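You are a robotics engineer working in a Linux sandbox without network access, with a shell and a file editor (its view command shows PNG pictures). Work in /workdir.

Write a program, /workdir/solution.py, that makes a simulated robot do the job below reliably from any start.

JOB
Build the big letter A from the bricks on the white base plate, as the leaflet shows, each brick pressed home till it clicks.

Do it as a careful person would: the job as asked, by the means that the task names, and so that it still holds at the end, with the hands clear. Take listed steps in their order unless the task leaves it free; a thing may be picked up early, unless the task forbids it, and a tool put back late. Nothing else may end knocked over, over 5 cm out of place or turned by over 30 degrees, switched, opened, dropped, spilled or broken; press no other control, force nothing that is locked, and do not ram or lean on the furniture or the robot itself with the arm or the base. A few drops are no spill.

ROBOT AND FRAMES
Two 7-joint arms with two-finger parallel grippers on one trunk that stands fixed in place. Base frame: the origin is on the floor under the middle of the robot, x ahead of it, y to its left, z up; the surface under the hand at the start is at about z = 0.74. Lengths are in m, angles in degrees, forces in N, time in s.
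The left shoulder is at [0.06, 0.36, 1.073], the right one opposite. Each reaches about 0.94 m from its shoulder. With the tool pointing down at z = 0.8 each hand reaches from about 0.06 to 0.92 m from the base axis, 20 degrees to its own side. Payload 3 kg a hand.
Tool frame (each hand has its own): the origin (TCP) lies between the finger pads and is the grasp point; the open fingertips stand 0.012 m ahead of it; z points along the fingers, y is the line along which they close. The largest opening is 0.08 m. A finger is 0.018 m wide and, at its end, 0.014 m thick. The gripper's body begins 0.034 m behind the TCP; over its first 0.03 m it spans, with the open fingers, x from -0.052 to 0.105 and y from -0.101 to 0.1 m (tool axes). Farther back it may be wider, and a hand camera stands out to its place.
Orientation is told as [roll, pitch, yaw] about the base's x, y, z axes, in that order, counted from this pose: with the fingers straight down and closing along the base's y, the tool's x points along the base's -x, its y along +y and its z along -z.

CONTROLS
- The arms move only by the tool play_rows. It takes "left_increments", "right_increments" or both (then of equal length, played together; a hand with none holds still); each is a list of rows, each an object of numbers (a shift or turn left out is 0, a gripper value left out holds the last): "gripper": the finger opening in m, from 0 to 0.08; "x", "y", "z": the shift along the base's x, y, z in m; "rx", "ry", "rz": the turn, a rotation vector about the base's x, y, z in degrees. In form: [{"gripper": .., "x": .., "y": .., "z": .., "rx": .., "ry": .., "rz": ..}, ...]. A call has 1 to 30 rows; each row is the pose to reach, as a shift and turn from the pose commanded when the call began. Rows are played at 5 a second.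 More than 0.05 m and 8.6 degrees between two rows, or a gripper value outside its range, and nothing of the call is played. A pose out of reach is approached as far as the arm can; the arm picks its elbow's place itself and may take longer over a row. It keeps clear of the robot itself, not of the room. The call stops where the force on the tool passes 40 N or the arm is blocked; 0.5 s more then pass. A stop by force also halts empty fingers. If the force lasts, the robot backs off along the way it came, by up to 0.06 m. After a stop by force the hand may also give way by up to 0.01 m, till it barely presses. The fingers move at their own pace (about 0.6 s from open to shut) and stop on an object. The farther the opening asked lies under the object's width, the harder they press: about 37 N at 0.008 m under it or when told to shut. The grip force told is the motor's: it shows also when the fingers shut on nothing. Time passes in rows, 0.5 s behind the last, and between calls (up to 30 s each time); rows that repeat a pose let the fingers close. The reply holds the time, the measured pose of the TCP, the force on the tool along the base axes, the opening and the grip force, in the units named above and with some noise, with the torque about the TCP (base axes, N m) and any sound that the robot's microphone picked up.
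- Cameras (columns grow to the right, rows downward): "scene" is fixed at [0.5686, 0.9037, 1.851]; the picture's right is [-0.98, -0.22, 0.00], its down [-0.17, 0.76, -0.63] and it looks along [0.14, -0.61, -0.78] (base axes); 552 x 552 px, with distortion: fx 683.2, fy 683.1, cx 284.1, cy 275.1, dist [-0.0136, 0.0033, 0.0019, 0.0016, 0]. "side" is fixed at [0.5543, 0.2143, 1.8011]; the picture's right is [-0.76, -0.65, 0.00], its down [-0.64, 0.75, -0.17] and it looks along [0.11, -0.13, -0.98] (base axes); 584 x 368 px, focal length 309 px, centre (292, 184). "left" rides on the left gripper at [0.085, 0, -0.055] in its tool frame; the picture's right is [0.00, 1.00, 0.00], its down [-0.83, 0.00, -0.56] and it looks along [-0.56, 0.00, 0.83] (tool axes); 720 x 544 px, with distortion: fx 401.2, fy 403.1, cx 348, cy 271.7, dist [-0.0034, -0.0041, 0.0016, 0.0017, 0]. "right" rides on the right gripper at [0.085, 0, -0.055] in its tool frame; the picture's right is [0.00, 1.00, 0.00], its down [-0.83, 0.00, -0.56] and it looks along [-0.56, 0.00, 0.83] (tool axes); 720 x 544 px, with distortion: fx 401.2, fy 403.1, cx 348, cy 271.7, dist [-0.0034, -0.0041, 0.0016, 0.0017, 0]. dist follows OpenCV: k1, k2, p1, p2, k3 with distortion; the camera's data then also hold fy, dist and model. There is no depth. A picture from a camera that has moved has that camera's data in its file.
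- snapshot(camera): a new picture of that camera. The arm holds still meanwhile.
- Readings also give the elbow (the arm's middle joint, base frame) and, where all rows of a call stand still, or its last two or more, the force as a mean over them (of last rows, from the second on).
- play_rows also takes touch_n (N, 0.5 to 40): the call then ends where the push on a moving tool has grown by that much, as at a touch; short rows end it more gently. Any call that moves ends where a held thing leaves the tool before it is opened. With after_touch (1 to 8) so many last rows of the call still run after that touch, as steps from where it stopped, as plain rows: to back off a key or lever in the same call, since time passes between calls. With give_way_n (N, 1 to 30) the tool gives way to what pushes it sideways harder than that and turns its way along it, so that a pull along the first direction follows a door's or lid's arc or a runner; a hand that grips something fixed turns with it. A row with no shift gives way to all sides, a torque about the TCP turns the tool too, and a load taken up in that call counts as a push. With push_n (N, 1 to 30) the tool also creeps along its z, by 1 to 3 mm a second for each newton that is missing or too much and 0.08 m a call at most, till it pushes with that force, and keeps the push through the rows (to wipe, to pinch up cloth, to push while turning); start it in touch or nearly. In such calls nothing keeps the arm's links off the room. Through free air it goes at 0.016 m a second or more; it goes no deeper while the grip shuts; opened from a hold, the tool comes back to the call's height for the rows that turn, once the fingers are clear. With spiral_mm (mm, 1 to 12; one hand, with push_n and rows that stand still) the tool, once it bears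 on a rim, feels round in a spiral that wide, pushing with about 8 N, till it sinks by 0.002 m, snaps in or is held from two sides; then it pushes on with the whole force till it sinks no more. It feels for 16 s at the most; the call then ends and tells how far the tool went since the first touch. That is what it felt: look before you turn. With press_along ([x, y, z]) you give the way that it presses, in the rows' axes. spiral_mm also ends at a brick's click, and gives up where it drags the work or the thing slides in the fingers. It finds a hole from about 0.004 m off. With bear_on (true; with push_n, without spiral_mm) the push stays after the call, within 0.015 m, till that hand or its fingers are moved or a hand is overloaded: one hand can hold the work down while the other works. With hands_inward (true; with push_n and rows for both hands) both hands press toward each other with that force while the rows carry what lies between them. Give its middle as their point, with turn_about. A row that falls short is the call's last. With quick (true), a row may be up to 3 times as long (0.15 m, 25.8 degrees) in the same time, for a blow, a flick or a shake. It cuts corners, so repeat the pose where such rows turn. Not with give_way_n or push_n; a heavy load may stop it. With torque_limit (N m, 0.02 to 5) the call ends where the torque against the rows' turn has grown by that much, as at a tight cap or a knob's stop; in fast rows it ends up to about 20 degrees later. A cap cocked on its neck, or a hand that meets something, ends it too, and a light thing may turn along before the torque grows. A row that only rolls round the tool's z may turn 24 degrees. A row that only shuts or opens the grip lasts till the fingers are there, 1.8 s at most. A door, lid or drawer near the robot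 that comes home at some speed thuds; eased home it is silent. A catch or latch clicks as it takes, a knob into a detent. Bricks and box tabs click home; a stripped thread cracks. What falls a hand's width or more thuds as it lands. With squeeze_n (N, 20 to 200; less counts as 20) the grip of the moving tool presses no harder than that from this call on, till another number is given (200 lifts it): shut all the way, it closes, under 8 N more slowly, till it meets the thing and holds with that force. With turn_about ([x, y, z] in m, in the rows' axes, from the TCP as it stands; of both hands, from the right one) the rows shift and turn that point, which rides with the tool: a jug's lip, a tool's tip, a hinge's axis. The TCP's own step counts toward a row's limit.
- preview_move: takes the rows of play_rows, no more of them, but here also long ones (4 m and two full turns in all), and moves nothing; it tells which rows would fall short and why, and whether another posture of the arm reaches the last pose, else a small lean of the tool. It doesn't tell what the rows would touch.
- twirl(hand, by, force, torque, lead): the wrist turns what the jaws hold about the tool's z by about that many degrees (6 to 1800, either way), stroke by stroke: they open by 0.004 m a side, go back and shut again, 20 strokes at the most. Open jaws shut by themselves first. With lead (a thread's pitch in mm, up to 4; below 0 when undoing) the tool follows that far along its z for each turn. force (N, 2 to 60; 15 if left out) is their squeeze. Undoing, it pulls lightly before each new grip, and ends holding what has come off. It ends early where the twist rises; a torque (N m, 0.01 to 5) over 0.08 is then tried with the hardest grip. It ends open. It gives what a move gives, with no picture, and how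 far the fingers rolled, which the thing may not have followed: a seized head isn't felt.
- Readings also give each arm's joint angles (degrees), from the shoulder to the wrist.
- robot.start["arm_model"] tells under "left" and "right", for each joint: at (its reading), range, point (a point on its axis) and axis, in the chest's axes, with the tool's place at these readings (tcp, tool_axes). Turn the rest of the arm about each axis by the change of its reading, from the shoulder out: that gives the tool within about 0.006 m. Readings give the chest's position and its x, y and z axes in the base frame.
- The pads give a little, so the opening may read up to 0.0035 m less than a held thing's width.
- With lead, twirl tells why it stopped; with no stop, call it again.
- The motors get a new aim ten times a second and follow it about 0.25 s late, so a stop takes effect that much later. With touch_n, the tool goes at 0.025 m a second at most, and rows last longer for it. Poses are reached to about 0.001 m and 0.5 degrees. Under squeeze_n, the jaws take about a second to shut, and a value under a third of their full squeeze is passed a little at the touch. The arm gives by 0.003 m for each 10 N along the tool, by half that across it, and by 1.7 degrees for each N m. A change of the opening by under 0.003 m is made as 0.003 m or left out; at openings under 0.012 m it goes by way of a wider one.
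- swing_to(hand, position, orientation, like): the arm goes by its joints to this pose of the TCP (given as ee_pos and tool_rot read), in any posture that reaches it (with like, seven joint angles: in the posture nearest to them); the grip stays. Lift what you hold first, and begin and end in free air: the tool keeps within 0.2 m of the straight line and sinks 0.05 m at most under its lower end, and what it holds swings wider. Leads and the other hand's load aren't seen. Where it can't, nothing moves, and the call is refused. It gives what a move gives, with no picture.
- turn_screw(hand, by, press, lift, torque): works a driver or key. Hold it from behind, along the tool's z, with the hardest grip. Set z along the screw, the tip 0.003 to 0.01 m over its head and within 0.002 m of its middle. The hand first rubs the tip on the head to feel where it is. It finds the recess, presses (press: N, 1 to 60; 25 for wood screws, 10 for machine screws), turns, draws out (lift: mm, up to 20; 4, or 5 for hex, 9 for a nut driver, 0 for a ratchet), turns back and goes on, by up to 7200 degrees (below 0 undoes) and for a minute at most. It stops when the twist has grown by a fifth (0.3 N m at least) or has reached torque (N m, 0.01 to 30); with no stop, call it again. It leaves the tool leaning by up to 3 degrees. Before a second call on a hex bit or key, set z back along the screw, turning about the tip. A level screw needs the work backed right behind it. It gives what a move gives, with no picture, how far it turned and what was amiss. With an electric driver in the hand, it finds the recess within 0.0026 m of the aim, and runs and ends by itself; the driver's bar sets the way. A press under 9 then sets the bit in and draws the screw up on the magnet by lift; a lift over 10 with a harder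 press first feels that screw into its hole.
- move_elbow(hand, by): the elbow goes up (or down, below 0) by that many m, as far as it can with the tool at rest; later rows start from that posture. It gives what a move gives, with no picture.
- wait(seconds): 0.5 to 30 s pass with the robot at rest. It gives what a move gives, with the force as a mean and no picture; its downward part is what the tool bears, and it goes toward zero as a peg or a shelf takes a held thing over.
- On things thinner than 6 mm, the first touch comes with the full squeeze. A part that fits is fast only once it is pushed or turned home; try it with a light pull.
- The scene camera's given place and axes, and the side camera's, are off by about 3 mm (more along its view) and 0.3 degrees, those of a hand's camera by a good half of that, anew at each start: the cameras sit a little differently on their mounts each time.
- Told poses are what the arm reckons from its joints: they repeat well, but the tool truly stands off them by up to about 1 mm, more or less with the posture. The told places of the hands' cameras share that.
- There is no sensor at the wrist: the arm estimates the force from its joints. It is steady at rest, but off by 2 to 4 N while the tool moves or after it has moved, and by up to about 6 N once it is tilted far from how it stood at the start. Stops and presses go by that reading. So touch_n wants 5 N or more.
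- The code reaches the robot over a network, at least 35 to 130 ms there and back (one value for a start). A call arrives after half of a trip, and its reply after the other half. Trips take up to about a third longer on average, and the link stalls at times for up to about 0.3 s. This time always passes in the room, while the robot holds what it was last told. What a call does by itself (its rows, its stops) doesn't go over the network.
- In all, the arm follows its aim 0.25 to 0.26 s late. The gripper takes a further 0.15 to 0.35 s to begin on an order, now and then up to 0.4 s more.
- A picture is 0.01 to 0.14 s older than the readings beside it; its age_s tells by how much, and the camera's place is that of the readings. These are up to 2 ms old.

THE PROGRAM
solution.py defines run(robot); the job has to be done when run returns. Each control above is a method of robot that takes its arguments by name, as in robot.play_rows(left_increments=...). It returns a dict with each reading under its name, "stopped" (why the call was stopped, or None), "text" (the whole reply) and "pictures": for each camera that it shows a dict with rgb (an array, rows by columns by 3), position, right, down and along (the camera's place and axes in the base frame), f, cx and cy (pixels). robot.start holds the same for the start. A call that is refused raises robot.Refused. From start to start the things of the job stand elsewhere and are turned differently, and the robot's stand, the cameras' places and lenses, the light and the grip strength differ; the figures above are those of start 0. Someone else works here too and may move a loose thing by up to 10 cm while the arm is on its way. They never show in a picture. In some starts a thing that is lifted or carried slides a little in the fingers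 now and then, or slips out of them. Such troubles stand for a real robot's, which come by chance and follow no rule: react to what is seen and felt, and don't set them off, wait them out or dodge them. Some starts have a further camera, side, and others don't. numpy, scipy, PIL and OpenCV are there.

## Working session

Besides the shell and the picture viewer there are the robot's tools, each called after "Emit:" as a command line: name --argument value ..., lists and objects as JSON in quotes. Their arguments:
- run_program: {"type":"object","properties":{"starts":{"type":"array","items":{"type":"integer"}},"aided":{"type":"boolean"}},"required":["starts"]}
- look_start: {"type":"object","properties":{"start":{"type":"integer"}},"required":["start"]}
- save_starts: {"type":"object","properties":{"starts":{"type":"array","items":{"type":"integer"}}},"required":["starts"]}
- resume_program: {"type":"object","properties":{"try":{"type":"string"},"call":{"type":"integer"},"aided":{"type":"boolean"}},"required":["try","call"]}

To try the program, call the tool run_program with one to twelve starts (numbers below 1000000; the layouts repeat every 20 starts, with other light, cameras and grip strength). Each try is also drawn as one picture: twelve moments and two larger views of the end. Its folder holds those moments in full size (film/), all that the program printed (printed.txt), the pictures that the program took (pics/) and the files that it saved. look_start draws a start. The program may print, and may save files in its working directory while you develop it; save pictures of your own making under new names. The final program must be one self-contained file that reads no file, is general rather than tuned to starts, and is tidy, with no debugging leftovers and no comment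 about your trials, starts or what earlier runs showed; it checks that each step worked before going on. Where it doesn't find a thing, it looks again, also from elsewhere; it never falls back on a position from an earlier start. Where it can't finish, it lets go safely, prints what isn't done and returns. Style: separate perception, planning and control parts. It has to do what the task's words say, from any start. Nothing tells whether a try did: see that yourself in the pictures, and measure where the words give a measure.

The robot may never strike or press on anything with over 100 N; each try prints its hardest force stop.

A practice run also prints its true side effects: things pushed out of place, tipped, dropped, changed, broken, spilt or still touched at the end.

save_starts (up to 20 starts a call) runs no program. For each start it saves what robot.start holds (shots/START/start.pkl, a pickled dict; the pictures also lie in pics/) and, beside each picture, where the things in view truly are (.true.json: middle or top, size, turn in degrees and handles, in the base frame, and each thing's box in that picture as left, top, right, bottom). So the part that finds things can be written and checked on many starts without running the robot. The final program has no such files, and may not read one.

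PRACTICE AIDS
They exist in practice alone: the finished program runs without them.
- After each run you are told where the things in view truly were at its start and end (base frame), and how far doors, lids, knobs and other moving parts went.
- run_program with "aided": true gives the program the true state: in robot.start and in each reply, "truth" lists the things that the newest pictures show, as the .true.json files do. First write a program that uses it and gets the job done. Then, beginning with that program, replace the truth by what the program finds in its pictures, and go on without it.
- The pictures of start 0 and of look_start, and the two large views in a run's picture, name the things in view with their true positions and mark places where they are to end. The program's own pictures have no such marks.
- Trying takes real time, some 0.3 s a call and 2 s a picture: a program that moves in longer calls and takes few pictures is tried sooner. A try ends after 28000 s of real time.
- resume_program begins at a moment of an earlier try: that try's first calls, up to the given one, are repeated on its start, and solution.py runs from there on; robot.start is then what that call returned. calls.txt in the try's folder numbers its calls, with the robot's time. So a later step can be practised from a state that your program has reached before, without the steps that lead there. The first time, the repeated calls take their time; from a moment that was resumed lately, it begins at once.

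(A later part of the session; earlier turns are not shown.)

```bash
cd /workdir && cat dev/src/00_head.py dev/src/10_geo.py dev/src/20_view.py
```

```text
"""Build the big letter A of the leaflet from bricks on the white base plate.

Parts: geometry and models, perception, planning, control, and the job that joins them.
Lengths are in metres, angles in degrees; a pose is a 4 x 4 matrix in the base frame.
"""
import bisect
import contextlib
import copy
import functools
import heapq
import itertools
from collections import namedtuple

import cv2
import numpy as np
from scipy.spatial import ConvexHull
from scipy.spatial.transform import Rotation



# ============================================================ geometry and models

PITCH, BRICK_H, PLATE_H = 0.016, 0.0192, 0.0064
STUD_H, STUD_R, HOLE_R = 0.0042, 0.0047, 0.0028
WALL, TUBE_R = 0.0028, 0.0048
SEAM = 0.0002          # by which a body's side stands back from the stud grid
SLOPE_TOE = 0.0068     # height of a sloped brick's low end
SLOPE_CREST = -0.0004  # where along its length it begins to fall
TABLE_Z = 0.74
X, Y, Z = np.eye(3)


def pose(position=(0, 0, 0), rotation=np.eye(3)):
    T = np.eye(4)
    T[:3, :3], T[:3, 3] = rotation, position
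    return T


def turn(axis, angle):
    return Rotation.from_rotvec(np.asarray(axis, float) * angle, degrees=True).as_matrix()


def flat_pose(x, y, z, yaw):
    return pose((x, y, z), turn(Z, yaw))


def shifted(T, shift):
    return pose(T[:3, 3] + shift, T[:3, :3])


def nudged(T, change, pivot):
    """T shifted and turned (degrees) about a point of its own, in the base's axes."""
    R = turn(change[3:], 1.0)
    point = apply(T, pivot)
    return pose(point + change[:3] + R @ (T[:3, 3] - point), R @ T[:3, :3])


def blend(A, B, share):
    """The pose that lies that share of the way from A to B."""
    return nudged(A, share * change_between(A, B), np.zeros(3))


def change_between(A, B):
    return np.r_[B[:3, 3] - A[:3, 3], rotvec(B[:3, :3] @ A[:3, :3].T)]


def inverse(T):
    return pose(-T[:3, :3].T @ T[:3, 3], T[:3, :3].T)


def apply(T, points):
    return np.asarray(points, float) @ T[:3, :3].T + T[:3, 3]


def rotvec(R):
    return Rotation.from_matrix(R).as_rotvec(degrees=True)


def distance(A, B):
    return np.linalg.norm(A[:3, 3] - B[:3, 3])


def angle_between(A, B):
    return np.degrees(np.arccos(np.clip((np.trace(A[:3, :3].T @ B[:3, :3]) - 1) / 2, -1, 1)))


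def heading(v):
    return np.degrees(np.arctan2(v[1], v[0]))


def wrap(angle):
    return (angle + 180) % 360 - 180


def unit(v):
    return v / np.linalg.norm(v, axis=-1, keepdims=True)


def tilt_of(T):
    return np.degrees(np.arccos(np.clip(T[2, 2], -1, 1)))


def swing(a, b):
    """The shortest turn that takes the direction a to the direction b."""
    return Rotation.align_vectors([b], [a])[0].as_matrix()


def grid(*axes):
    return np.array(list(itertools.product(*axes)), float)


def raster(low, high, cell, z):
    """Points at height z as rows (along y) and columns (along x)."""
    xs, ys = np.meshgrid(np.arange(low[0], high[0], cell), np.arange(low[1], high[1], cell))
    return np.stack([xs, ys, np.full_like(xs, z)], -1)


Box = namedtuple("Box", "pose low high")


def corners_of(box):
    return apply(box.pose, grid(*zip(box.low, box.high)))


OUTLINE, CREASE, HOLE = range(3)    # kinds of edges; a HOLE has its darker side on the left


class Shape:
    """A brick or the plate: a prism with studs. Its origin is the middle of its underside,
    x runs along its length; a sloped brick has its studs at -x and falls towards +x."""

    def __init__(self, name, columns, rows, height, sloped=False):
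        a, b = columns * PITCH / 2 - SEAM, rows * PITCH / 2 - SEAM
        self.name, self.sloped = name, sloped
        self.low, self.high = np.array([-a, -b, 0.0]), np.array([a, b, height])
        self.centre = (self.low + self.high) / 2
        top = [(a, SLOPE_TOE), (SLOPE_CREST, height)] if sloped else [(a, height)]
        profile = np.array([(-a, 0.0), (a, 0.0), *top, (-a, height)])
        xs, ys = ((np.arange(n) - (n - 1) / 2) * PITCH for n in (columns, rows))
        self.studs = grid(xs[:1] if sloped else xs, ys, [height + STUD_H])
        self.tubes = grid(xs[1:] - PITCH / 2, [0], [0])
        self.blocks = [(self.low, np.array([x, b, z])) for x, z in np.linspace(top[0], top[-1], 5 if sloped else 1)]
        self.inside = np.vstack([grid(*(np.arange(p + 0.002, q, 0.004) for p, q in zip(*block))) for block in self.blocks])
        self.edges = []     # two ends, and the normals of the two faces that meet there
        sides = unit(np.roll(profile, -1, 0) - profile)
        normals = np.c_[sides[:, 1], 0 * sides[:, 0], -sides[:, 0]]
        for i, (x, z) in enumerate(profile):
            x2, z2 = profile[(i + 1) % len(profile)]
            self.edges.append(np.array([(x, -b, z), (x, b, z), normals[i - 1], normals[i]]))
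            self.edges += [np.array([(x, s * b, z), (x2, s * b, z2), normals[i], s * Y]) for s in (-1, 1)]
        ring = np.array([turn(Z, angle) @ X for angle in range(0, 360, 45)])
        points = np.vstack([[(x, y, z) for x, z in profile for y in (-b, b)],
                            (self.studs[:, None] + STUD_R * ring).reshape(-1, 3)])
        self.hull = points[ConvexHull(points).vertices]
        self.bases = [-Z, Y, -Y, -X, normals[2]] if sloped else [-Z, Z, Y, X]   # the faces it can lie on
        self.turns = [np.eye(4)] if sloped else [np.eye(4), flat_pose(0, 0, 0, 180)]   # these leave it the same

    def box(self, T):
        return Box(T, self.low, self.high + STUD_H * Z)

    def resting(self, rotation, point):
        """The pose with that rotation, its middle above the point and its lowest corner level with it."""
        middle, lowest = rotation @ self.centre, (self.hull @ rotation[2]).min()
        return pose(point - np.array([middle[0], middle[1], lowest]), rotation)


PLATE = Shape("base plate", 14, 6, PLATE_H)
SHORT, MIDDLE, LONG = (Shape(f"2x{n}", n, 2, BRICK_H) for n in (3, 6, 10))
SLOPE = Shape("sloped 2x2", 2, 2, BRICK_H, sloped=True)

TRAY = np.array([0.139, 0.134, 0.015])     # half its length, half its width, and the height of its rim
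TRAY_WALL, TRAY_FLOOR = 0.007, 0.005


def rim_boxes(tray):
    a, b, _ = TRAY
    return [Box(tray @ half, np.array(low), TRAY) for half in SHORT.turns
            for low in ((a - TRAY_WALL, -b, 0), (-a, b - TRAY_WALL, 0))]


Kind = namedtuple("Kind", "colour shape")


class Brick:
    """A brick of some kind with its pose."""

    def __init__(self, kind, T):
        self.kind, self.shape, self.pose = kind, kind.shape, T
        self.name = f"{kind.colour} {kind.shape.name} brick"
        self.box, self.middle, self.hull = self.shape.box(T), apply(T, self.shape.centre), apply(T, self.shape.hull)
        self.foot, self.top = self.hull[:, 2].min(), self.hull[:, 2].max()

    def carried(self, T):
        return Brick(self.kind, T @ self.pose)


# The leaflet's layers from the plate up: colour, shape, and the bricks' middles in studs from the plate's middle.
LAYERS = [("blue", SHORT, (-4.5, 4.5)), ("orange", SHORT, (-4.5, 4.5)), ("red", SHORT, (-3.5, 3.5)),
          ("green", SHORT, (-3.5, 3.5)), ("yellow", LONG, (0,)), ("blue", SHORT, (-2.5, 2.5)),
          ("orange", SHORT, (-2.5, 2.5)), ("pink", MIDDLE, (0,)), ("pink", SLOPE, (-1, 1))]
LETTER = [Brick(Kind(colour, shape), flat_pose(x * PITCH, 0, PLATE_H + level * BRICK_H, 180 * (x < 0)))
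          for level, (colour, shape, xs) in enumerate(LAYERS) for x in xs]
KINDS = list(dict.fromkeys(brick.kind for brick in LETTER))


def supports(slot):
    """The studs that enter a brick of the letter, in its own frame: one array for each thing it stands on."""
    groups = [apply(inverse(slot.pose), studs)
              for studs in [PLATE.studs] + [apply(brick.pose, brick.shape.studs) for brick in LETTER]]
    groups = [studs[np.all((studs > slot.shape.low) & (studs < slot.shape.high), 1)] for studs in groups]
    return [studs for studs in groups if len(studs)]


DOWN = np.diag([-1.0, 1.0, -1.0])      # the tool's axes with the fingers straight down
CAMERA_MOUNT = pose((0.085, 0, -0.055), turn(Z, 90) @ turn(X, -34.2))
FINGERTIP, WIDE_OPEN = 0.0124, 0.08


def finger_boxes(tool, opening):
    """The two fingertips and the two shanks."""
    h = opening / 2
    return [Box(tool @ side, np.array(low), np.array(high))
            for low, high in (((-0.009, h, -0.012), (0.009, h + 0.0145, FINGERTIP)),
                              ((-0.011, h + 0.004, -0.036), (0.011, h + 0.027, -0.012)))
            for side in SHORT.turns]


def under_fingertips(tool, opening):
    """Boxes for what the outer parts of the fingertips would rest on."""
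    return [Box(tool @ side, np.array((-0.009, opening / 2 + 0.011, FINGERTIP)),
                np.array((0.009, opening / 2 + 0.02, FINGERTIP + 0.02))) for side in SHORT.turns]


def hand_boxes(tool, opening):
    """The fingers, the gripper's body, the box on its back, the camera and the wrist."""
    return finger_boxes(tool, opening) + [Box(tool, np.array(low), np.array(high)) for low, high in (
        ((-0.028, -0.101, -0.11), (0.028, 0.101, -0.034)), ((-0.052, -0.035, -0.10), (0, 0.035, -0.0455)),
        ((0, -0.03, -0.10), (0.105, 0.03, -0.056)), ((-0.05, -0.05, -0.26), (0.05, 0.05, -0.11)))]


# ============================================================ perception: pictures and edge models

# Each brick colour's range of hues, and the least saturation at its two ends, once white is white.
COLOURS = {"pink": ((-55, -12), (0.15, 0.15)), "red": ((-12, 8), (0.18, 0.25)), "orange": ((8, 27), (0.22, 0.48)),
           "yellow": ((30, 48), (0.55, 0.52)), "green": ((105, 170), (0.12, 0.12)), "blue": ((205, 250), (0.2, 0.2))}
GAMMA = 2.0     # blur mixes amounts of light, so edges are located in the pixel values raised to this power


class View:
    """One picture of a hand's camera. mount: the camera's true pose in the tool's frame."""

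    def __init__(self, picture, mount=CAMERA_MOUNT, white=np.ones(3)):
        u, _, vt = np.linalg.svd(np.array([picture[k] for k in ("right", "down", "along")], float).T)
        self.tool = pose(picture["position"], u @ vt) @ inverse(CAMERA_MOUNT)
        self.pose = self.tool @ mount
        self.eye = self.pose[:3, 3]
        self.f = np.array([picture["f"], picture.get("fy", picture["f"])], float)
        self.c = np.array([picture["cx"], picture["cy"]], float)
        self.dist = np.array(picture.get("dist", np.zeros(5)), float)
        self.rgb = cv2.GaussianBlur(np.asarray(picture["rgb"], np.float32), (0, 0), 0.7)
        self.light = cv2.GaussianBlur(np.asarray(picture["rgb"], np.float32) ** GAMMA, (0, 0), 0.7)
        self.size = np.array(self.rgb.shape[1::-1])
        hsv = cv2.cvtColor(cv2.GaussianBlur(self.rgb, (0, 0), 0.8) / white.astype(np.float32), cv2.COLOR_RGB2HSV)
        self.hue, self.saturation = (hsv[..., 0] + 70) % 360 - 70, hsv[..., 1]
        self.masks = {colour: (self.hue >= hues[0]) & (self.hue < hues[1])
                      & (self.saturation > np.interp(self.hue, hues, least)) for colour, (hues, least) in COLOURS.items()}
        self.coloured = np.any(list(self.masks.values()), 0)
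        self.blockers = []      # boxes that hide what lies behind them

    def project(self, points):
        p = (np.asarray(points, float) - self.eye) @ self.pose[:3, :3]
        x, y = np.moveaxis(np.clip(p[..., :2] / np.maximum(p[..., 2:], 1e-4), -2, 2), -1, 0)
        k1, k2, p1, p2, k3 = self.dist
        r2 = x * x + y * y
        radial = 1 + r2 * (k1 + r2 * (k2 + r2 * k3))
        return np.stack([x * radial + 2 * p1 * x * y + p2 * (r2 + 2 * x * x),
                         y * radial + p1 * (r2 + 2 * y * y) + 2 * p2 * x * y], -1) * self.f + self.c

    def through(self, points, z):
        """Where the lines of sight to these points pass the height z."""
        rays = unit(points - self.eye)
        return self.eye + rays * (z - self.eye[2]) / np.minimum(rays[..., 2:], -0.2)

    def on_level(self, pixels, z):
        """The points at height z that pixels show, to within the lens's slight distortion."""
        xy = (pixels - self.c) / self.f
        return self.through(apply(self.pose, np.concatenate([xy, np.ones_like(xy[..., :1])], -1)), z)

    def pixel_size(self, point):
        return np.linalg.norm(point - self.eye) / self.f[0]

    def shows(self, points, margin=3):
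        """Which points are in the picture and not behind a blocker."""
        pixels = self.project(points)
        seen = np.all((pixels >= margin) & (pixels <= self.size - 1 - margin), -1)
        for T, low, high in self.blockers:
            back = inverse(T)
            seen[seen] = ~behind_boxes(apply(back, points[seen]), apply(back, self.eye), [low], [high])
        return seen

    def silhouette(self, bodies, margin=0):
        """The mask of the pixels that convex bodies cover, each given by its corners."""
        mask = np.zeros(self.hue.shape, np.uint8)
        for corners in bodies:
            cv2.fillConvexPoly(mask, cv2.convexHull(np.round(self.project(corners)).astype(np.int32)), 1)
        return cv2.dilate(mask, np.ones((2 * margin + 1,) * 2, np.uint8)) > 0

    def hidden(self):
        return self.silhouette([corners_of(box) for box in self.blockers])

    def without(self, boxes):
        """The same picture with further blockers."""
        other = copy.copy(self)
        other.blockers = self.blockers + list(boxes)
        return other


def sample(image, pixels):
    """The image's values at a two-dimensional array of pixels; 0 outside it."""
    return cv2.remap(image, pixels.astype(np.float32), None, cv2.INTER_LINEAR)


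def behind_boxes(points, eye, lows, highs):
    """Which points have one of the axis-parallel boxes between them and the eye."""
    way = eye - points
    way = np.where(np.abs(way) < 1e-9, 1e-9, way)[..., None, :]
    a, b = (np.asarray(lows) - points[..., None, :]) / way, (np.asarray(highs) - points[..., None, :]) / way
    enter, leave = np.minimum(a, b).max(-1), np.maximum(a, b).min(-1)
    return np.any((leave > np.maximum(enter, 0)) & (enter < 1), -1)


Edges = namedtuple("Edges", "points tangents kinds parts")


def line_points(a, b, step, kind):
    n = max(2, int(np.linalg.norm(b - a) / step))
    return a + (np.arange(n)[:, None] + 0.5) / n * (b - a), np.tile(unit(b - a), (n, 1)), kind


def hole_points(centres, radius, step, way):
    n = int(np.clip(2 * np.pi * radius / step, 8, 16))
    c, s = np.cos(np.arange(n) * 2 * np.pi / n), np.sin(np.arange(n) * 2 * np.pi / n)
    return ((centres[:, None] + radius * np.c_[c, s, 0 * c]).reshape(-1, 3),
            np.tile(way * np.c_[-s, c, 0 * c], (len(centres), 1)), HOLE)


class Assembly:
    """The edge model of shapes that are joined square to each other; the first one gives its frame."""

    def __init__(self, shape, bricks=()):
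        self.parts = [(shape, np.eye(4))] + [(brick.shape, brick.pose) for brick in bricks]
        self.pivot = shape.centre

    def edges(self, view, T):
        """Points on the edges that a view shows of it at the pose T."""
        eye = apply(inverse(T), view.eye)
        found, solids = [], []
        for index, (shape, place) in enumerate(self.parts):
            local_eye = apply(inverse(place), eye)
            step = 4 * view.pixel_size(apply(T @ place, shape.centre))
            pieces = [hole_points(shape.studs[unit(local_eye - shape.studs)[:, 2] > 0.25], HOLE_R, step, 1),
                      hole_points(shape.tubes[unit(local_eye - shape.tubes)[:, 2] < -0.25], TUBE_R, step, -1)]
            for a, b, *normals in shape.edges:
                facing = [n @ unit(local_eye - a) > 0.03 for n in normals]
                if any(facing):
                    pieces.append(line_points(a, b, step, CREASE if all(facing) else OUTLINE))
            found += [(apply(place, p), t @ place[:3, :3].T, np.full(len(p), kind), np.full(len(p), index))
                      for p, t, kind in pieces]
            solids += [apply(place, block) for block in shape.blocks]
        points, tangents, kinds, owners = (np.concatenate(column) for column in zip(*found))
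        keep = view.shows(apply(T, points))
        keep[keep] = ~behind_boxes(points[keep], eye, np.min(solids, 1) + 3e-4, np.max(solids, 1) - 3e-4)
        studs = np.vstack([apply(place, shape.studs) for shape, place in self.parts])
        body = keep & (kinds != HOLE)
        keep[body] = ~behind_boxes(points[body], eye, studs - (STUD_R, STUD_R, STUD_H), studs + (STUD_R, STUD_R, 0))
        return Edges(points[keep], tangents[keep], kinds[keep], owners[keep])


class Pads:
    """The edge model of the wide open fingers' black pads, in the tool's frame."""
    pivot = CAMERA_MOUNT[:3, 3]
    BORDERS = np.array([[(7.75, 50.1, 10.4), (7.75, 43.0, 10.4)], [(7.75, 50.1, -6.1), (7.75, 50.1, 10.4)],
                        [(-7.8, 47.9, -6.1), (7.75, 47.9, -6.1)], [(-7.8, 43.0, -6.1), (-7.8, 47.9, -6.1)]]) / 1000

    def edges(self, view, T):
        lines = np.vstack([self.BORDERS, self.BORDERS[:, ::-1] * (1, -1, 1)])
        points = np.vstack([np.linspace(a, b, 16)[2:-2] for a, b in lines])
        tangents = np.repeat(unit(lines[:, 1] - lines[:, 0]), 12, 0)
        return Edges(points, tangents, np.full(len(points), HOLE), np.zeros(len(points), int))


class Rim:
    """The edge model of a tray's rim, without its round corners."""
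    pivot = np.zeros(3)

    def edges(self, view, T):
        corners = TRAY * [(1, 1, 1), (-1, 1, 1), (-1, -1, 1), (1, -1, 1)]
        points = np.vstack([np.linspace(a, b, 40)[3:-3] for a, b in zip(corners, np.roll(corners, -1, 0))])
        tangents = np.repeat(unit(np.roll(corners, -1, 0) - corners), 34, 0)
        keep = view.shows(apply(T, points))
        return Edges(points[keep], tangents[keep], np.full(keep.sum(), OUTLINE), np.zeros(keep.sum(), int))


def trace(view, T, edges):
    """The model points' pixels, and the edges' directions and normals there."""
    pixels = view.project(apply(T, edges.points))
    along = unit(view.project(apply(T, edges.points + 1e-4 * edges.tangents)) - pixels + 1e-12)
    return pixels, along, np.c_[-along[:, 1], along[:, 0]]


def contrast(step, is_hole):
    return np.where(is_hole, step.sum(-1) / 3 ** 0.5, np.linalg.norm(step, axis=-1))


def best_guess(view, model, T, guesses, blur):
    """Of poses near T, the one that lays the model's edges on the most contrast."""
    edges = model.edges(view, T)
    if len(edges.points) < 12:
        return T
    edges = Edges(*(column[::1 + len(column) // 500] for column in edges))
    normals = trace(view, T, edges)[2]
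    image = cv2.GaussianBlur(np.log(view.rgb + 15), (0, 0), blur / 2)
    pixels = view.project(np.array([apply(guess, edges.points) for guess in guesses]))
    steps = sample(image, pixels + blur * normals) - sample(image, pixels - blur * normals)
    return guesses[np.argmax(np.tanh(contrast(steps, edges.kinds == HOLE) / 0.35).mean(1))]


def find_edges(view, T, edges, reach):
    """For each model point: its pixel, its normal there, how far along that the picture's edge lies,
    and how sure that edge is."""
    pixels, along, normals = trace(view, T, edges)
    steps = np.arange(-reach - 1, reach + 1.01, 0.5)
    lines = pixels[:, None] + steps[:, None] * normals[:, None]
    light = sum(sample(view.light, np.clip(lines + k * along[:, None], 0, view.size - 1)) for k in (-1, 0, 1)) / 3
    level = np.maximum(np.mean(light ** (1 / GAMMA), (1, 2)), 10)
    strength = contrast(light[:, 2:] - light[:, :-2], (edges.kinds == HOLE)[:, None])
    strength /= GAMMA * level[:, None] ** (GAMMA - 1)
    left, here, right = strength[:, :-2], strength[:, 1:-1], strength[:, 2:]
    steps = steps[2:-2]
    peaks = np.where((here >= left) & (here > right), np.sqrt(np.maximum(here, 0)), 0)
    best = np.argmax(peaks * np.exp(-0.5 * (steps / (0.8 * reach)) ** 2), 1)
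    rows = np.arange(len(best))
    left, here, right = left[rows, best], here[rows, best], right[rows, best]
    offsets = steps[best] + 0.25 * np.clip((right - left) / np.maximum(2 * here - left - right, 1e-6), -1, 1)
    brightness = np.clip(level / 100, 0.15, 1)
    return pixels, normals, offsets, np.clip((peaks[rows, best] ** 2 / brightness ** 0.5 - 2.0) / 8.0, 0, 1)


class Fit(namedtuple("Fit", "pose edges hit")):
    """A model's pose, its points in view, and which of them lie on an edge of the picture."""

    def share(self, chosen=True, unseen=0.0):
        """The share of the chosen points that hit; `unseen` if too few of them are in view."""
        hits = self.hit[np.broadcast_to(chosen, self.hit.shape)]
        return hits.mean() if len(hits) >= 16 else unseen


def refine(view, model, T, slack, reaches=(5, 4, 3, 2, 2, 2)):
    """Fit a model's edges to a picture, from the pose T on. slack: how far T may be off
    (three shifts, three turns about the base's axes). reaches: how many pixels each round searches."""
    scale = np.r_[[1e-3] * 3, [1.0] * 3]
    prior = 1 / np.r_[np.asarray(slack) / scale, 0.02 if isinstance(model, Pads) else 0.5] ** 2
    start, change = T, np.zeros(7)      # the last number is by how many pixels the holes look wider
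    for i, reach in enumerate(reaches):
        if i % 3 == 0:
            edges = model.edges(view, T)
        if len(edges.points) < 12:
            return Fit(T, edges, np.zeros(len(edges.points), bool))
        pixels, normals, offsets, sure = find_edges(view, T, edges, reach)
        moves = [view.project(apply(nudged(T, d / 100, model.pivot), edges.points)) - pixels for d in np.diag(scale)]
        J = np.c_[100 * np.sum(moves * normals, -1).T, edges.kinds == HOLE]
        offsets = offsets - J[:, 6] * change[6]
        step = np.zeros(7)
        for width in (0.5 * reach, 0.35 * reach, 0.25 * reach):
            weights = sure / (1 + ((offsets - J @ step) / width) ** 2) ** 2
            step = np.linalg.solve(J.T * weights @ J + np.diag(prior), J.T @ (weights * offsets) - prior * change)
        change += step
        T = nudged(start, change[:6] * scale, model.pivot)
    return Fit(T, edges, (np.abs(offsets - J @ step) < 0.9) & (sure > 0.2))
```

```bash
cd /workdir && cat dev/src/30_find.py
```

```text
# ============================================================ perception: finding things

def mount_of(view):
    """A hand camera's true pose in the tool's frame, from the look of the open pads; None if that is unclear."""
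    shifts = grid(np.arange(-7, 7.1), np.arange(-6, 6.1), np.arange(-6, 6.1, 1.5)) / 1000
    guess = best_guess(view, Pads(), view.tool, [shifted(view.tool, view.pose[:3, :3] @ s) for s in shifts], 3)
    fit = refine(view, Pads(), guess, [0.005] * 3 + [0.1] * 3, (4, 3, 3, 2, 2))
    return inverse(fit.pose) @ view.pose if fit.share() > 0.7 else None


def white_of(view):
    """The colour that the bright, nearly grey things (trays, plate, leaflet) have in a picture."""
    rgb = view.rgb[::3, ::3].reshape(-1, 3)
    rgb = rgb[(rgb.max(1) < 250) & (rgb.min(1) > 0.75 * np.median(rgb))]
    red, blue = np.log(rgb[:, 0] / rgb[:, 1]), np.log(rgb[:, 2] / rgb[:, 1])
    grey = rgb[(np.abs(red - 0.025) < 0.11) & (np.abs(blue + 0.05) < 0.11)]
    return np.median(grey / grey[:, 1:2], 0) if len(grey) > 300 else np.ones(3)


def upright(shape):
    return headings(shape, [-Z])


def fallen(shape):
    return headings(shape, shape.bases[1:])


def leaning(shape):
    """Rotations of a brick that lies partly on something."""
    near = [swing(Z, base) @ turn(Z, way) @ turn(X, angle) @ Z
            for base in shape.bases for angle, step in ((14, 90), (30, 45)) for way in range(0, 360, step)]
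    return headings(shape, near, 1.5)


def headings(shape, bases, coarse=1.0):
    """Rotations that lay a shape on one of these faces, all round, in steps that move its end by 4 mm."""
    count = int(2 * np.pi * np.linalg.norm(shape.high[:2]) / 0.004 / coarse)
    yaws = Rotation.from_euler("z", np.arange(count) * 2 * np.pi / count).as_matrix()
    return [R for base in bases
            for R in yaws[:count // len(shape.turns) if abs(base[2]) == 1 else count] @ swing(base, -Z)]


def silhouette_guesses(view, votes, blob, floor, shape, rotations, count):
    """The poses on a floor at which a shape's outline covers the most votes about a blob, with their scores."""
    cell, level = 0.0016, floor + 0.012
    extent = view.on_level(np.argwhere(blob)[::7, ::-1], level)[:, :2]
    low, high = extent.min(0) - 0.035, extent.max(0) + 0.035
    blurred = cv2.GaussianBlur(votes, (0, 0), 0.4 * cell / view.pixel_size(np.r_[extent[0], level]))
    patch = sample(blurred, view.project(raster(low, high, cell, level)))
    scored = []
    for R in rotations:
        T = shape.resting(R, np.r_[(low + high) / 2, floor])
        outline = (view.through(apply(T, shape.hull), level)[:, :2] - low) / cell
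        corner = outline.min(0)
        template = np.zeros(np.ceil(outline.max(0) - corner + 1).astype(int)[::-1], np.float32)
        if np.all(np.less(template.shape, patch.shape)):
            cv2.fillConvexPoly(template, cv2.convexHull(np.round(8 * (outline - corner)).astype(np.int32)), 1, shift=3)
            _, score, _, at = cv2.minMaxLoc(cv2.matchTemplate(patch, template, cv2.TM_CCORR))
            scored.append((score, shifted(T, np.r_[(at - corner) * cell, 0])))
    guesses = []
    for score, T in sorted(scored, key=lambda entry: -entry[0]):
        if len(guesses) < count and score > 0 and all(angle_between(T, other) > 14 for _, other in guesses):
            guesses.append((score, T))
    return guesses


def colour_share(view, brick):
    """How much of what a picture shows at a brick's place has its colour."""
    points = apply(brick.pose, brick.shape.inside)
    columns, rows = np.round(view.project(points[view.shows(points)])).astype(int).T
    return view.masks[brick.kind.colour][rows, columns].mean() if len(rows) > 20 else 0.0


def fit_brick(view, kind, T, lean=3.0, least_in_view=0.4):
    """Fit a brick near the pose T. Returns it with a grade up to 0.75; above 0 the picture shows it there."""
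    model, length = Assembly(kind.shape), kind.shape.high[0]
    shifts = grid(np.arange(-0.3, 0.301, 0.0015 / length) * length, (-0.0015, 0, 0.0015), [0])
    T = best_guess(view, model, T, [T @ pose(shift) for shift in shifts], max(1.5, 0.001 / view.pixel_size(T[:3, 3])))
    reach = np.clip(0.003 / view.pixel_size(T[:3, 3]), 4, 9)
    fit = refine(view, model, T, (0.01, 0.01, 0.004, lean, lean, 10), (reach, reach, 0.7 * reach, 3, 2, 2))
    brick = Brick(kind, fit.pose)
    in_view = view.shows(brick.hull).mean()
    body, holes = fit.share(fit.edges.kinds != HOLE), fit.share(fit.edges.kinds == HOLE, unseen=0.6)
    if in_view < least_in_view or holes < 0.3 or not TABLE_Z - 0.008 < brick.foot < Brick(kind, T).foot + 0.035:
        return brick, -1.0
    return brick, body + 0.5 * holes + colour_share(view, brick) - 1.75 - 0.3 * (1 - in_view)


def explain_blob(view, votes, blob, floors, kinds, tumbled):
    """The brick that fits a patch of colour best, or None. Only tumbled bricks may lie other than upright."""
    best, best_grade = None, 0.0
    for attitudes, count, lean in ((upright, 4, 3.0), (fallen, 12, 6.0), (leaning, 30, 12.0))[:3 if tumbled else 1]:
        for floor in floors:
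            guesses = [(score, kind, T) for kind in kinds for score, T in
                       silhouette_guesses(view, votes, blob, floor, kind.shape, attitudes(kind.shape), count)]
            least = 0.6 * max([score for score, _, _ in guesses], default=0)
            for score, kind, T in guesses:
                brick, grade = fit_brick(view, kind, T, lean, 0.65) if score >= least else (None, 0)
                if grade > best_grade:
                    best, best_grade = brick, grade
        if best_grade > (0.55 if attitudes is upright else 0.4):
            break
    return best


def floors_behind(view, blob, bricks):
    """The heights of what a blob's brick may lie on: the table, and the uppermost bricks right behind it."""
    pixel = np.argwhere(blob).mean(0)[::-1]
    tops = {round(brick.top, 2): brick.top for brick in bricks if brick.top < view.eye[2] - 0.05 and np.all(
        np.abs(apply(inverse(brick.pose), view.on_level(pixel, brick.top + 0.012)))[:2] < brick.shape.high[:2] + 0.016)}
    return [TABLE_Z + 0.004] + sorted(tops.values())[-3:]


def find_bricks(view, known, kinds=KINDS, tumbled=False):
    """The loose bricks of these kinds that a picture shows whole, besides the known ones."""
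    unclear = view.coloured | view.hidden()
    found = []
    for colour in dict.fromkeys(kind.colour for kind in kinds):
        untried = np.ones_like(unclear)
        while True:
            same = [brick.hull for brick in known + found if brick.kind.colour == colour]
            mask = view.masks[colour] & ~view.silhouette(same, 3)
            blob = largest_blob(view, mask & untried)
            if blob is None:
                break
            votes = np.where(mask, 1.0, np.where(unclear, -0.2, -1.0)).astype(np.float32)
            floors = floors_behind(view, blob, known if tumbled else [])
            brick = explain_blob(view, votes, blob, floors, [kind for kind in kinds if kind.colour == colour], tumbled)
            if brick and all(np.linalg.norm(brick.middle - other.middle) > 0.015 for other in known + found):
                found.append(brick)
            else:
                untried &= ~blob
    return found


def largest_blob(view, mask):
    """The largest patch of a mask that is big and thick enough for a brick and not cut off, or None."""
    _, labels, stats, middles = cv2.connectedComponentsWithStats(
        cv2.morphologyEx(mask.astype(np.uint8), cv2.MORPH_OPEN, np.ones((5, 5), np.uint8)))
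    for i in 1 + np.argsort(-stats[1:, cv2.CC_STAT_AREA]):
        spot = view.on_level(middles[i], TABLE_Z)
        area = stats[i, cv2.CC_STAT_AREA] * view.pixel_size(spot) ** 2
        whole = np.all(stats[i, :2] > 0) and np.all(stats[i, :2] + stats[i, 2:4] < view.size)
        if whole and unit(spot - view.eye)[2] < -0.4 and 0.0003 < area < 0.03:
            return labels == i
    return None


def fit_build(view, built, T, span=0.006, climb=0):
    """Fit the plate and the bricks on it, from a pose that is off by `span` at most; None if they aren't there.
    The studs look alike, so it may climb so many studs farther, as long as fewer edges are amiss there."""
    model, slack = Assembly(PLATE, built), (0.01, 0.01, 0.003, 0.5, 0.5, 5)
    step = 3 * view.pixel_size(T[:3, 3])
    shifts = np.arange(-span, span + step / 2, step)
    nearest = apply(inverse(T), view.on_level(view.c, TABLE_Z)).clip(PLATE.low, PLATE.high)
    guesses = [nudged(T, change, nearest) for change in grid(shifts, shifts, [0], [0], [0], np.arange(-3, 3.1))]
    fit = refine(view, model, best_guess(view, model, T, guesses, 2), slack)
    for _ in range(climb if fit.share() > 0.4 else 0):
        rival = max((refine(view, model, fit.pose @ pose(PITCH * way), slack, (3, 2, 2)) for way in (X, -X, Y, -Y)),
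                    key=Fit.share)
        if rival.share() < fit.share() + 0.02:
            break
        fit = rival
    plate, outline = fit.edges.parts == 0, fit.edges.kinds == OUTLINE
    good = fit.share() > 0.55 and fit.share(~plate, 1.0) > 0.4 and fit.share(plate & outline, 1.0) > 0.3
    return fit if good and fit.hit.sum() > 120 else None


def stayed_behind(before, after, built, T):
    """Whether the plate and its bricks kept their place in the room while the camera moved between two
    pictures, rather than their place in the picture. False also if that is unclear."""
    edges = Assembly(PLATE, built).edges(before, T)
    pixels, _, normals = trace(before, T, edges)
    points = apply(T, edges.points)
    steps = np.arange(-4, 4.1)[:, None] * normals[:, None]
    if after.shows(points).sum() < 20:
        return False

    def across(view, at):
        profiles = sample(np.log(view.rgb + 15), at[:, None] + steps)
        return profiles - profiles.mean(1, keepdims=True)

    carried, stayed = (np.abs(across(before, pixels) - across(after, at)).mean((1, 2))[after.shows(points)]
                       for at in (pixels, after.project(points)))
    note(f"    stayed? {len(stayed)} {carried.mean():.3f} {stayed.mean():.3f}")
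    return stayed.mean() < 0.85 * carried.mean()


def pale_rectangles(view, size, yaws):
    """Poses on the table at which a pale rectangle (half its length and width, its height) stands out
    from the wood around it, the best first."""
    cell, ring_width = 0.003, 0.012
    points = raster((0.2, -0.65), (1.05, 0.65), cell, TABLE_Z + size[2])
    pale = np.clip((0.14 - view.saturation) / 0.05, -1, 1)
    pale[view.coloured | view.hidden()] = 0
    votes = sample(cv2.blur(pale, (3, 3)), view.project(points))
    count = int((np.linalg.norm(size[:2]) + 2 * ring_width) / cell)
    offsets = np.stack(np.meshgrid(*[np.arange(-count, count + 1) * cell] * 2), -1)
    scores = []
    for yaw in yaws:
        outside = (np.abs(offsets @ turn(Z, yaw)[:2, :2]) - size[:2]).max(-1)
        inner, ring = (outside < 0) & (outside > -0.05), (outside >= 0) & (outside < ring_width)
        scores.append(cv2.filter2D(votes, -1, (inner / inner.sum() - ring / ring.sum()).astype(np.float32)))
    best, yaw_at = np.max(scores, 0), yaws[np.argmax(scores, 0)]
    while best.max() > 0:
        at = np.unravel_index(best.argmax(), best.shape)
        yield flat_pose(*points[at][:2], TABLE_Z, yaw_at[at])
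        best[np.linalg.norm(points - points[at], axis=-1) < size[1]] = 0


def find_build(view, built, last=None):
    """Look for the plate with the bricks on it where it last was, and all over a picture; None if it isn't there."""
    fits = [] if last is None else [fit_build(view, built, last, climb=6)]
    for guess in itertools.islice(pale_rectangles(view, PLATE.high, np.arange(0, 180, 3)), 5):
        if any(fit and fit.share() > 0.88 for fit in fits):
            break
        fits += [fit_build(view, built, guess @ half, 0.008, climb=6) for half in PLATE.turns]
    return max((fit for fit in fits if fit and fit.share() > 0.75), key=Fit.share, default=None)


def find_trays(view):
    """The poses of the trays whose rim a picture shows nearly all round."""
    guesses = itertools.islice(pale_rectangles(view, TRAY, np.arange(-44, 45, 2)), 2)
    fits = [refine(view, Rim(), guess, (0.01, 0.01, 0.002, 0.2, 0.2, 3), (6, 5, 4, 3, 2, 2)) for guess in guesses]
    return [fit.pose for fit in fits if fit.share() > 0.85 and fit.hit.sum() > 90]


def fit_held(view, held):
    """The held brick in the tool's frame as the picture shows it, from where it should be; None if unclear.
    Between the pads it can slide along them and swivel about the closing line; of the poses that fit
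    about equally well, the one that has changed least is taken."""
    model, expected = Assembly(held.shape), view.tool @ held.pose
    x, y, z = view.tool[:3, :3].T
    grip = apply(inverse(held.pose), np.zeros(3))

    def slid(span, step, swivel, give):
        T, shifts = nudged(expected, np.r_[0, 0, 0, swivel * y], grip), np.arange(-span, span + 1e-6, step)
        T = best_guess(view, model, T, [shifted(T, a * x + b * z) for a, b in grid(shifts, shifts)], 4)
        return refine(view, model, T, [0.003] * 3 + [give] * 3, (6, 4, 3, 2, 2, 2))

    def choice(fits):
        fit = next(fit for fit in fits if fit.share() >= max(map(Fit.share, fits)) - 0.06)
        good = fit.share() > 0.55 and fit.share(fit.edges.kinds == HOLE, 1.0) > 0.5
        return Brick(held.kind, inverse(view.tool) @ fit.pose) if good else None

    near = [slid(0.003, 0.001, 0, give) for give in (0.1, 2)]
    return choice(near) or choice([slid(0.014, 0.002, swivel, 2) for swivel in sorted(range(-45, 46, 3), key=abs)])


class Scene:
    """What is known of the table: the plate's pose, the bricks built on it (in its frame), the loose ones,
    and the trays."""

    def __init__(self):
        self.plate, self.built, self.loose, self.trays = None, [], [], []
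        self.certain = False    # the plate was last seen as a whole
        self.fresh = []         # the loose bricks that the last picture showed
        self.felt = []          # boxes where the fingers met something that no picture explains
        self.tumbled = set()    # the kinds of which a brick may lie other than upright

    def structure(self):
        return [brick.carried(self.plate) for brick in self.built]

    def obstacles(self, besides=None):
        boxes = [brick.box for brick in self.structure() + self.loose if brick is not besides] + self.felt
        boxes += [box for tray in self.trays for box in rim_boxes(tray)]
        return boxes + ([] if self.plate is None else [PLATE.box(self.plate)])

    def on_model(self, brick):
        """Whether a loose brick lies on the plate or the bricks on it, or right beside them."""
        return gap(brick.box, [PLATE.box(self.plate)] + [other.box for other in self.structure()]) < 0.01

    def floor_at(self, point):
        inside = any(np.all(np.abs(apply(inverse(tray), point))[:2] < TRAY[:2]) for tray in self.trays)
        return TABLE_Z + TRAY_FLOOR * inside

    def surplus(self, kind):
        """How many more bricks of a kind are known than the letter has."""
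        return sum(brick.kind == kind for brick in self.built + self.loose) - sum(brick.kind == kind for brick in LETTER)

    def missing(self):
        return [kind for kind in KINDS if self.surplus(kind) < 0]

    def see_trays(self, view):
        for seen in find_trays(view):
            tray = flat_pose(seen[0, 3], seen[1, 3], TABLE_Z, heading(seen[:, 0]))
            self.trays = [other for other in self.trays if distance(tray, other) > TRAY[0]] + [tray]

    def see_bricks(self, view):
        """Follow the known bricks in a picture, forget those that are gone, and look for the missing ones."""
        view = view.without(brick.box for brick in self.structure())
        fresh, unseen, doubtful = [], [], []
        for brick in self.loose:
            part = view.without(other.box for other in self.loose if other is not brick)
            sight = brick.middle - view.eye
            if part.shows(brick.hull).mean() < 0.5 or (unit(sight)[2] > -0.45 and np.linalg.norm(sight) > 0.2):
                unseen.append(brick)
                continue
            fitted, grade = fit_brick(part, brick.kind, brick.pose)
            if grade > (0.25 if brick.kind in self.tumbled else 0):
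                fresh.append(fitted)
            elif colour_share(part, brick) > 0.4:
                doubtful.append(brick)
        self.loose = fresh + unseen
        for kind in self.missing():
            if kind in self.tumbled:
                fresh += find_bricks(view, self.structure() + fresh + unseen, [kind], tumbled=True)
        fresh += find_bricks(view, self.structure() + fresh + unseen)
        doubtful = [brick for brick in doubtful
                    if all(np.linalg.norm(brick.middle - other.middle) > 0.025 for other in fresh)]
        self.fresh, self.loose = fresh, fresh + unseen + doubtful
        for brick in self.loose[::-1]:
            if self.surplus(brick.kind) > 0:
                self.loose.remove(brick)

    def find_build(self, view):
        """Look for the plate with its bricks in a picture from afar; says whether it was seen."""
        fit = find_build(view.without(brick.box for brick in self.loose), self.built, self.plate)
        note(f"    find_build {fit and round(fit.share(), 2)} {fit and self.plate is not None and np.round((fit.pose - self.plate)[:3, 3] * 1000, 1)}")
        if fit:
            self.plate, self.certain = fit.pose, True
        return fit

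    def follow_build(self, view):
        """Measure the plate's pose in a close picture. As that shows only a part of it, whose studs could be
        taken for others, the fit is None unless the plate lies much as it did."""
        fit = fit_build(view.without(brick.box for brick in self.loose), self.built, self.plate, climb=not self.certain)
        note(f"    follow {fit and round(fit.share(), 2)} {fit and fit.hit.sum()} {fit and np.round((fit.pose - self.plate)[:3, 3] * 1000, 1)} {fit and round(angle_between(fit.pose, self.plate), 1)}")
        least_share, most_shift = (0.7, 0.006) if self.certain else (0.8, 0.003)
        if not fit or fit.share() < least_share or np.abs(change_between(self.plate, fit.pose) / np.repeat((most_shift, 2), 3)).max() > 1:
            return None
        self.plate, self.certain = fit.pose, False
        return fit

    def shows_newest(self, view, fit):
        """Whether a picture, with the plate's fit in it, shows the brick that was built in last at its place."""
        *others, newest = self.structure()
        view = view.without(brick.box for brick in others)
        note(f"    newest: {fit and round(fit.share(), 2)} {fit and round(fit.share(fit.edges.parts == len(self.built)), 2)} {colour_share(view, newest):.2f}")
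        return bool(fit) and fit.share(fit.edges.parts == len(self.built)) > 0.5 and colour_share(view, newest) > 0.4
```

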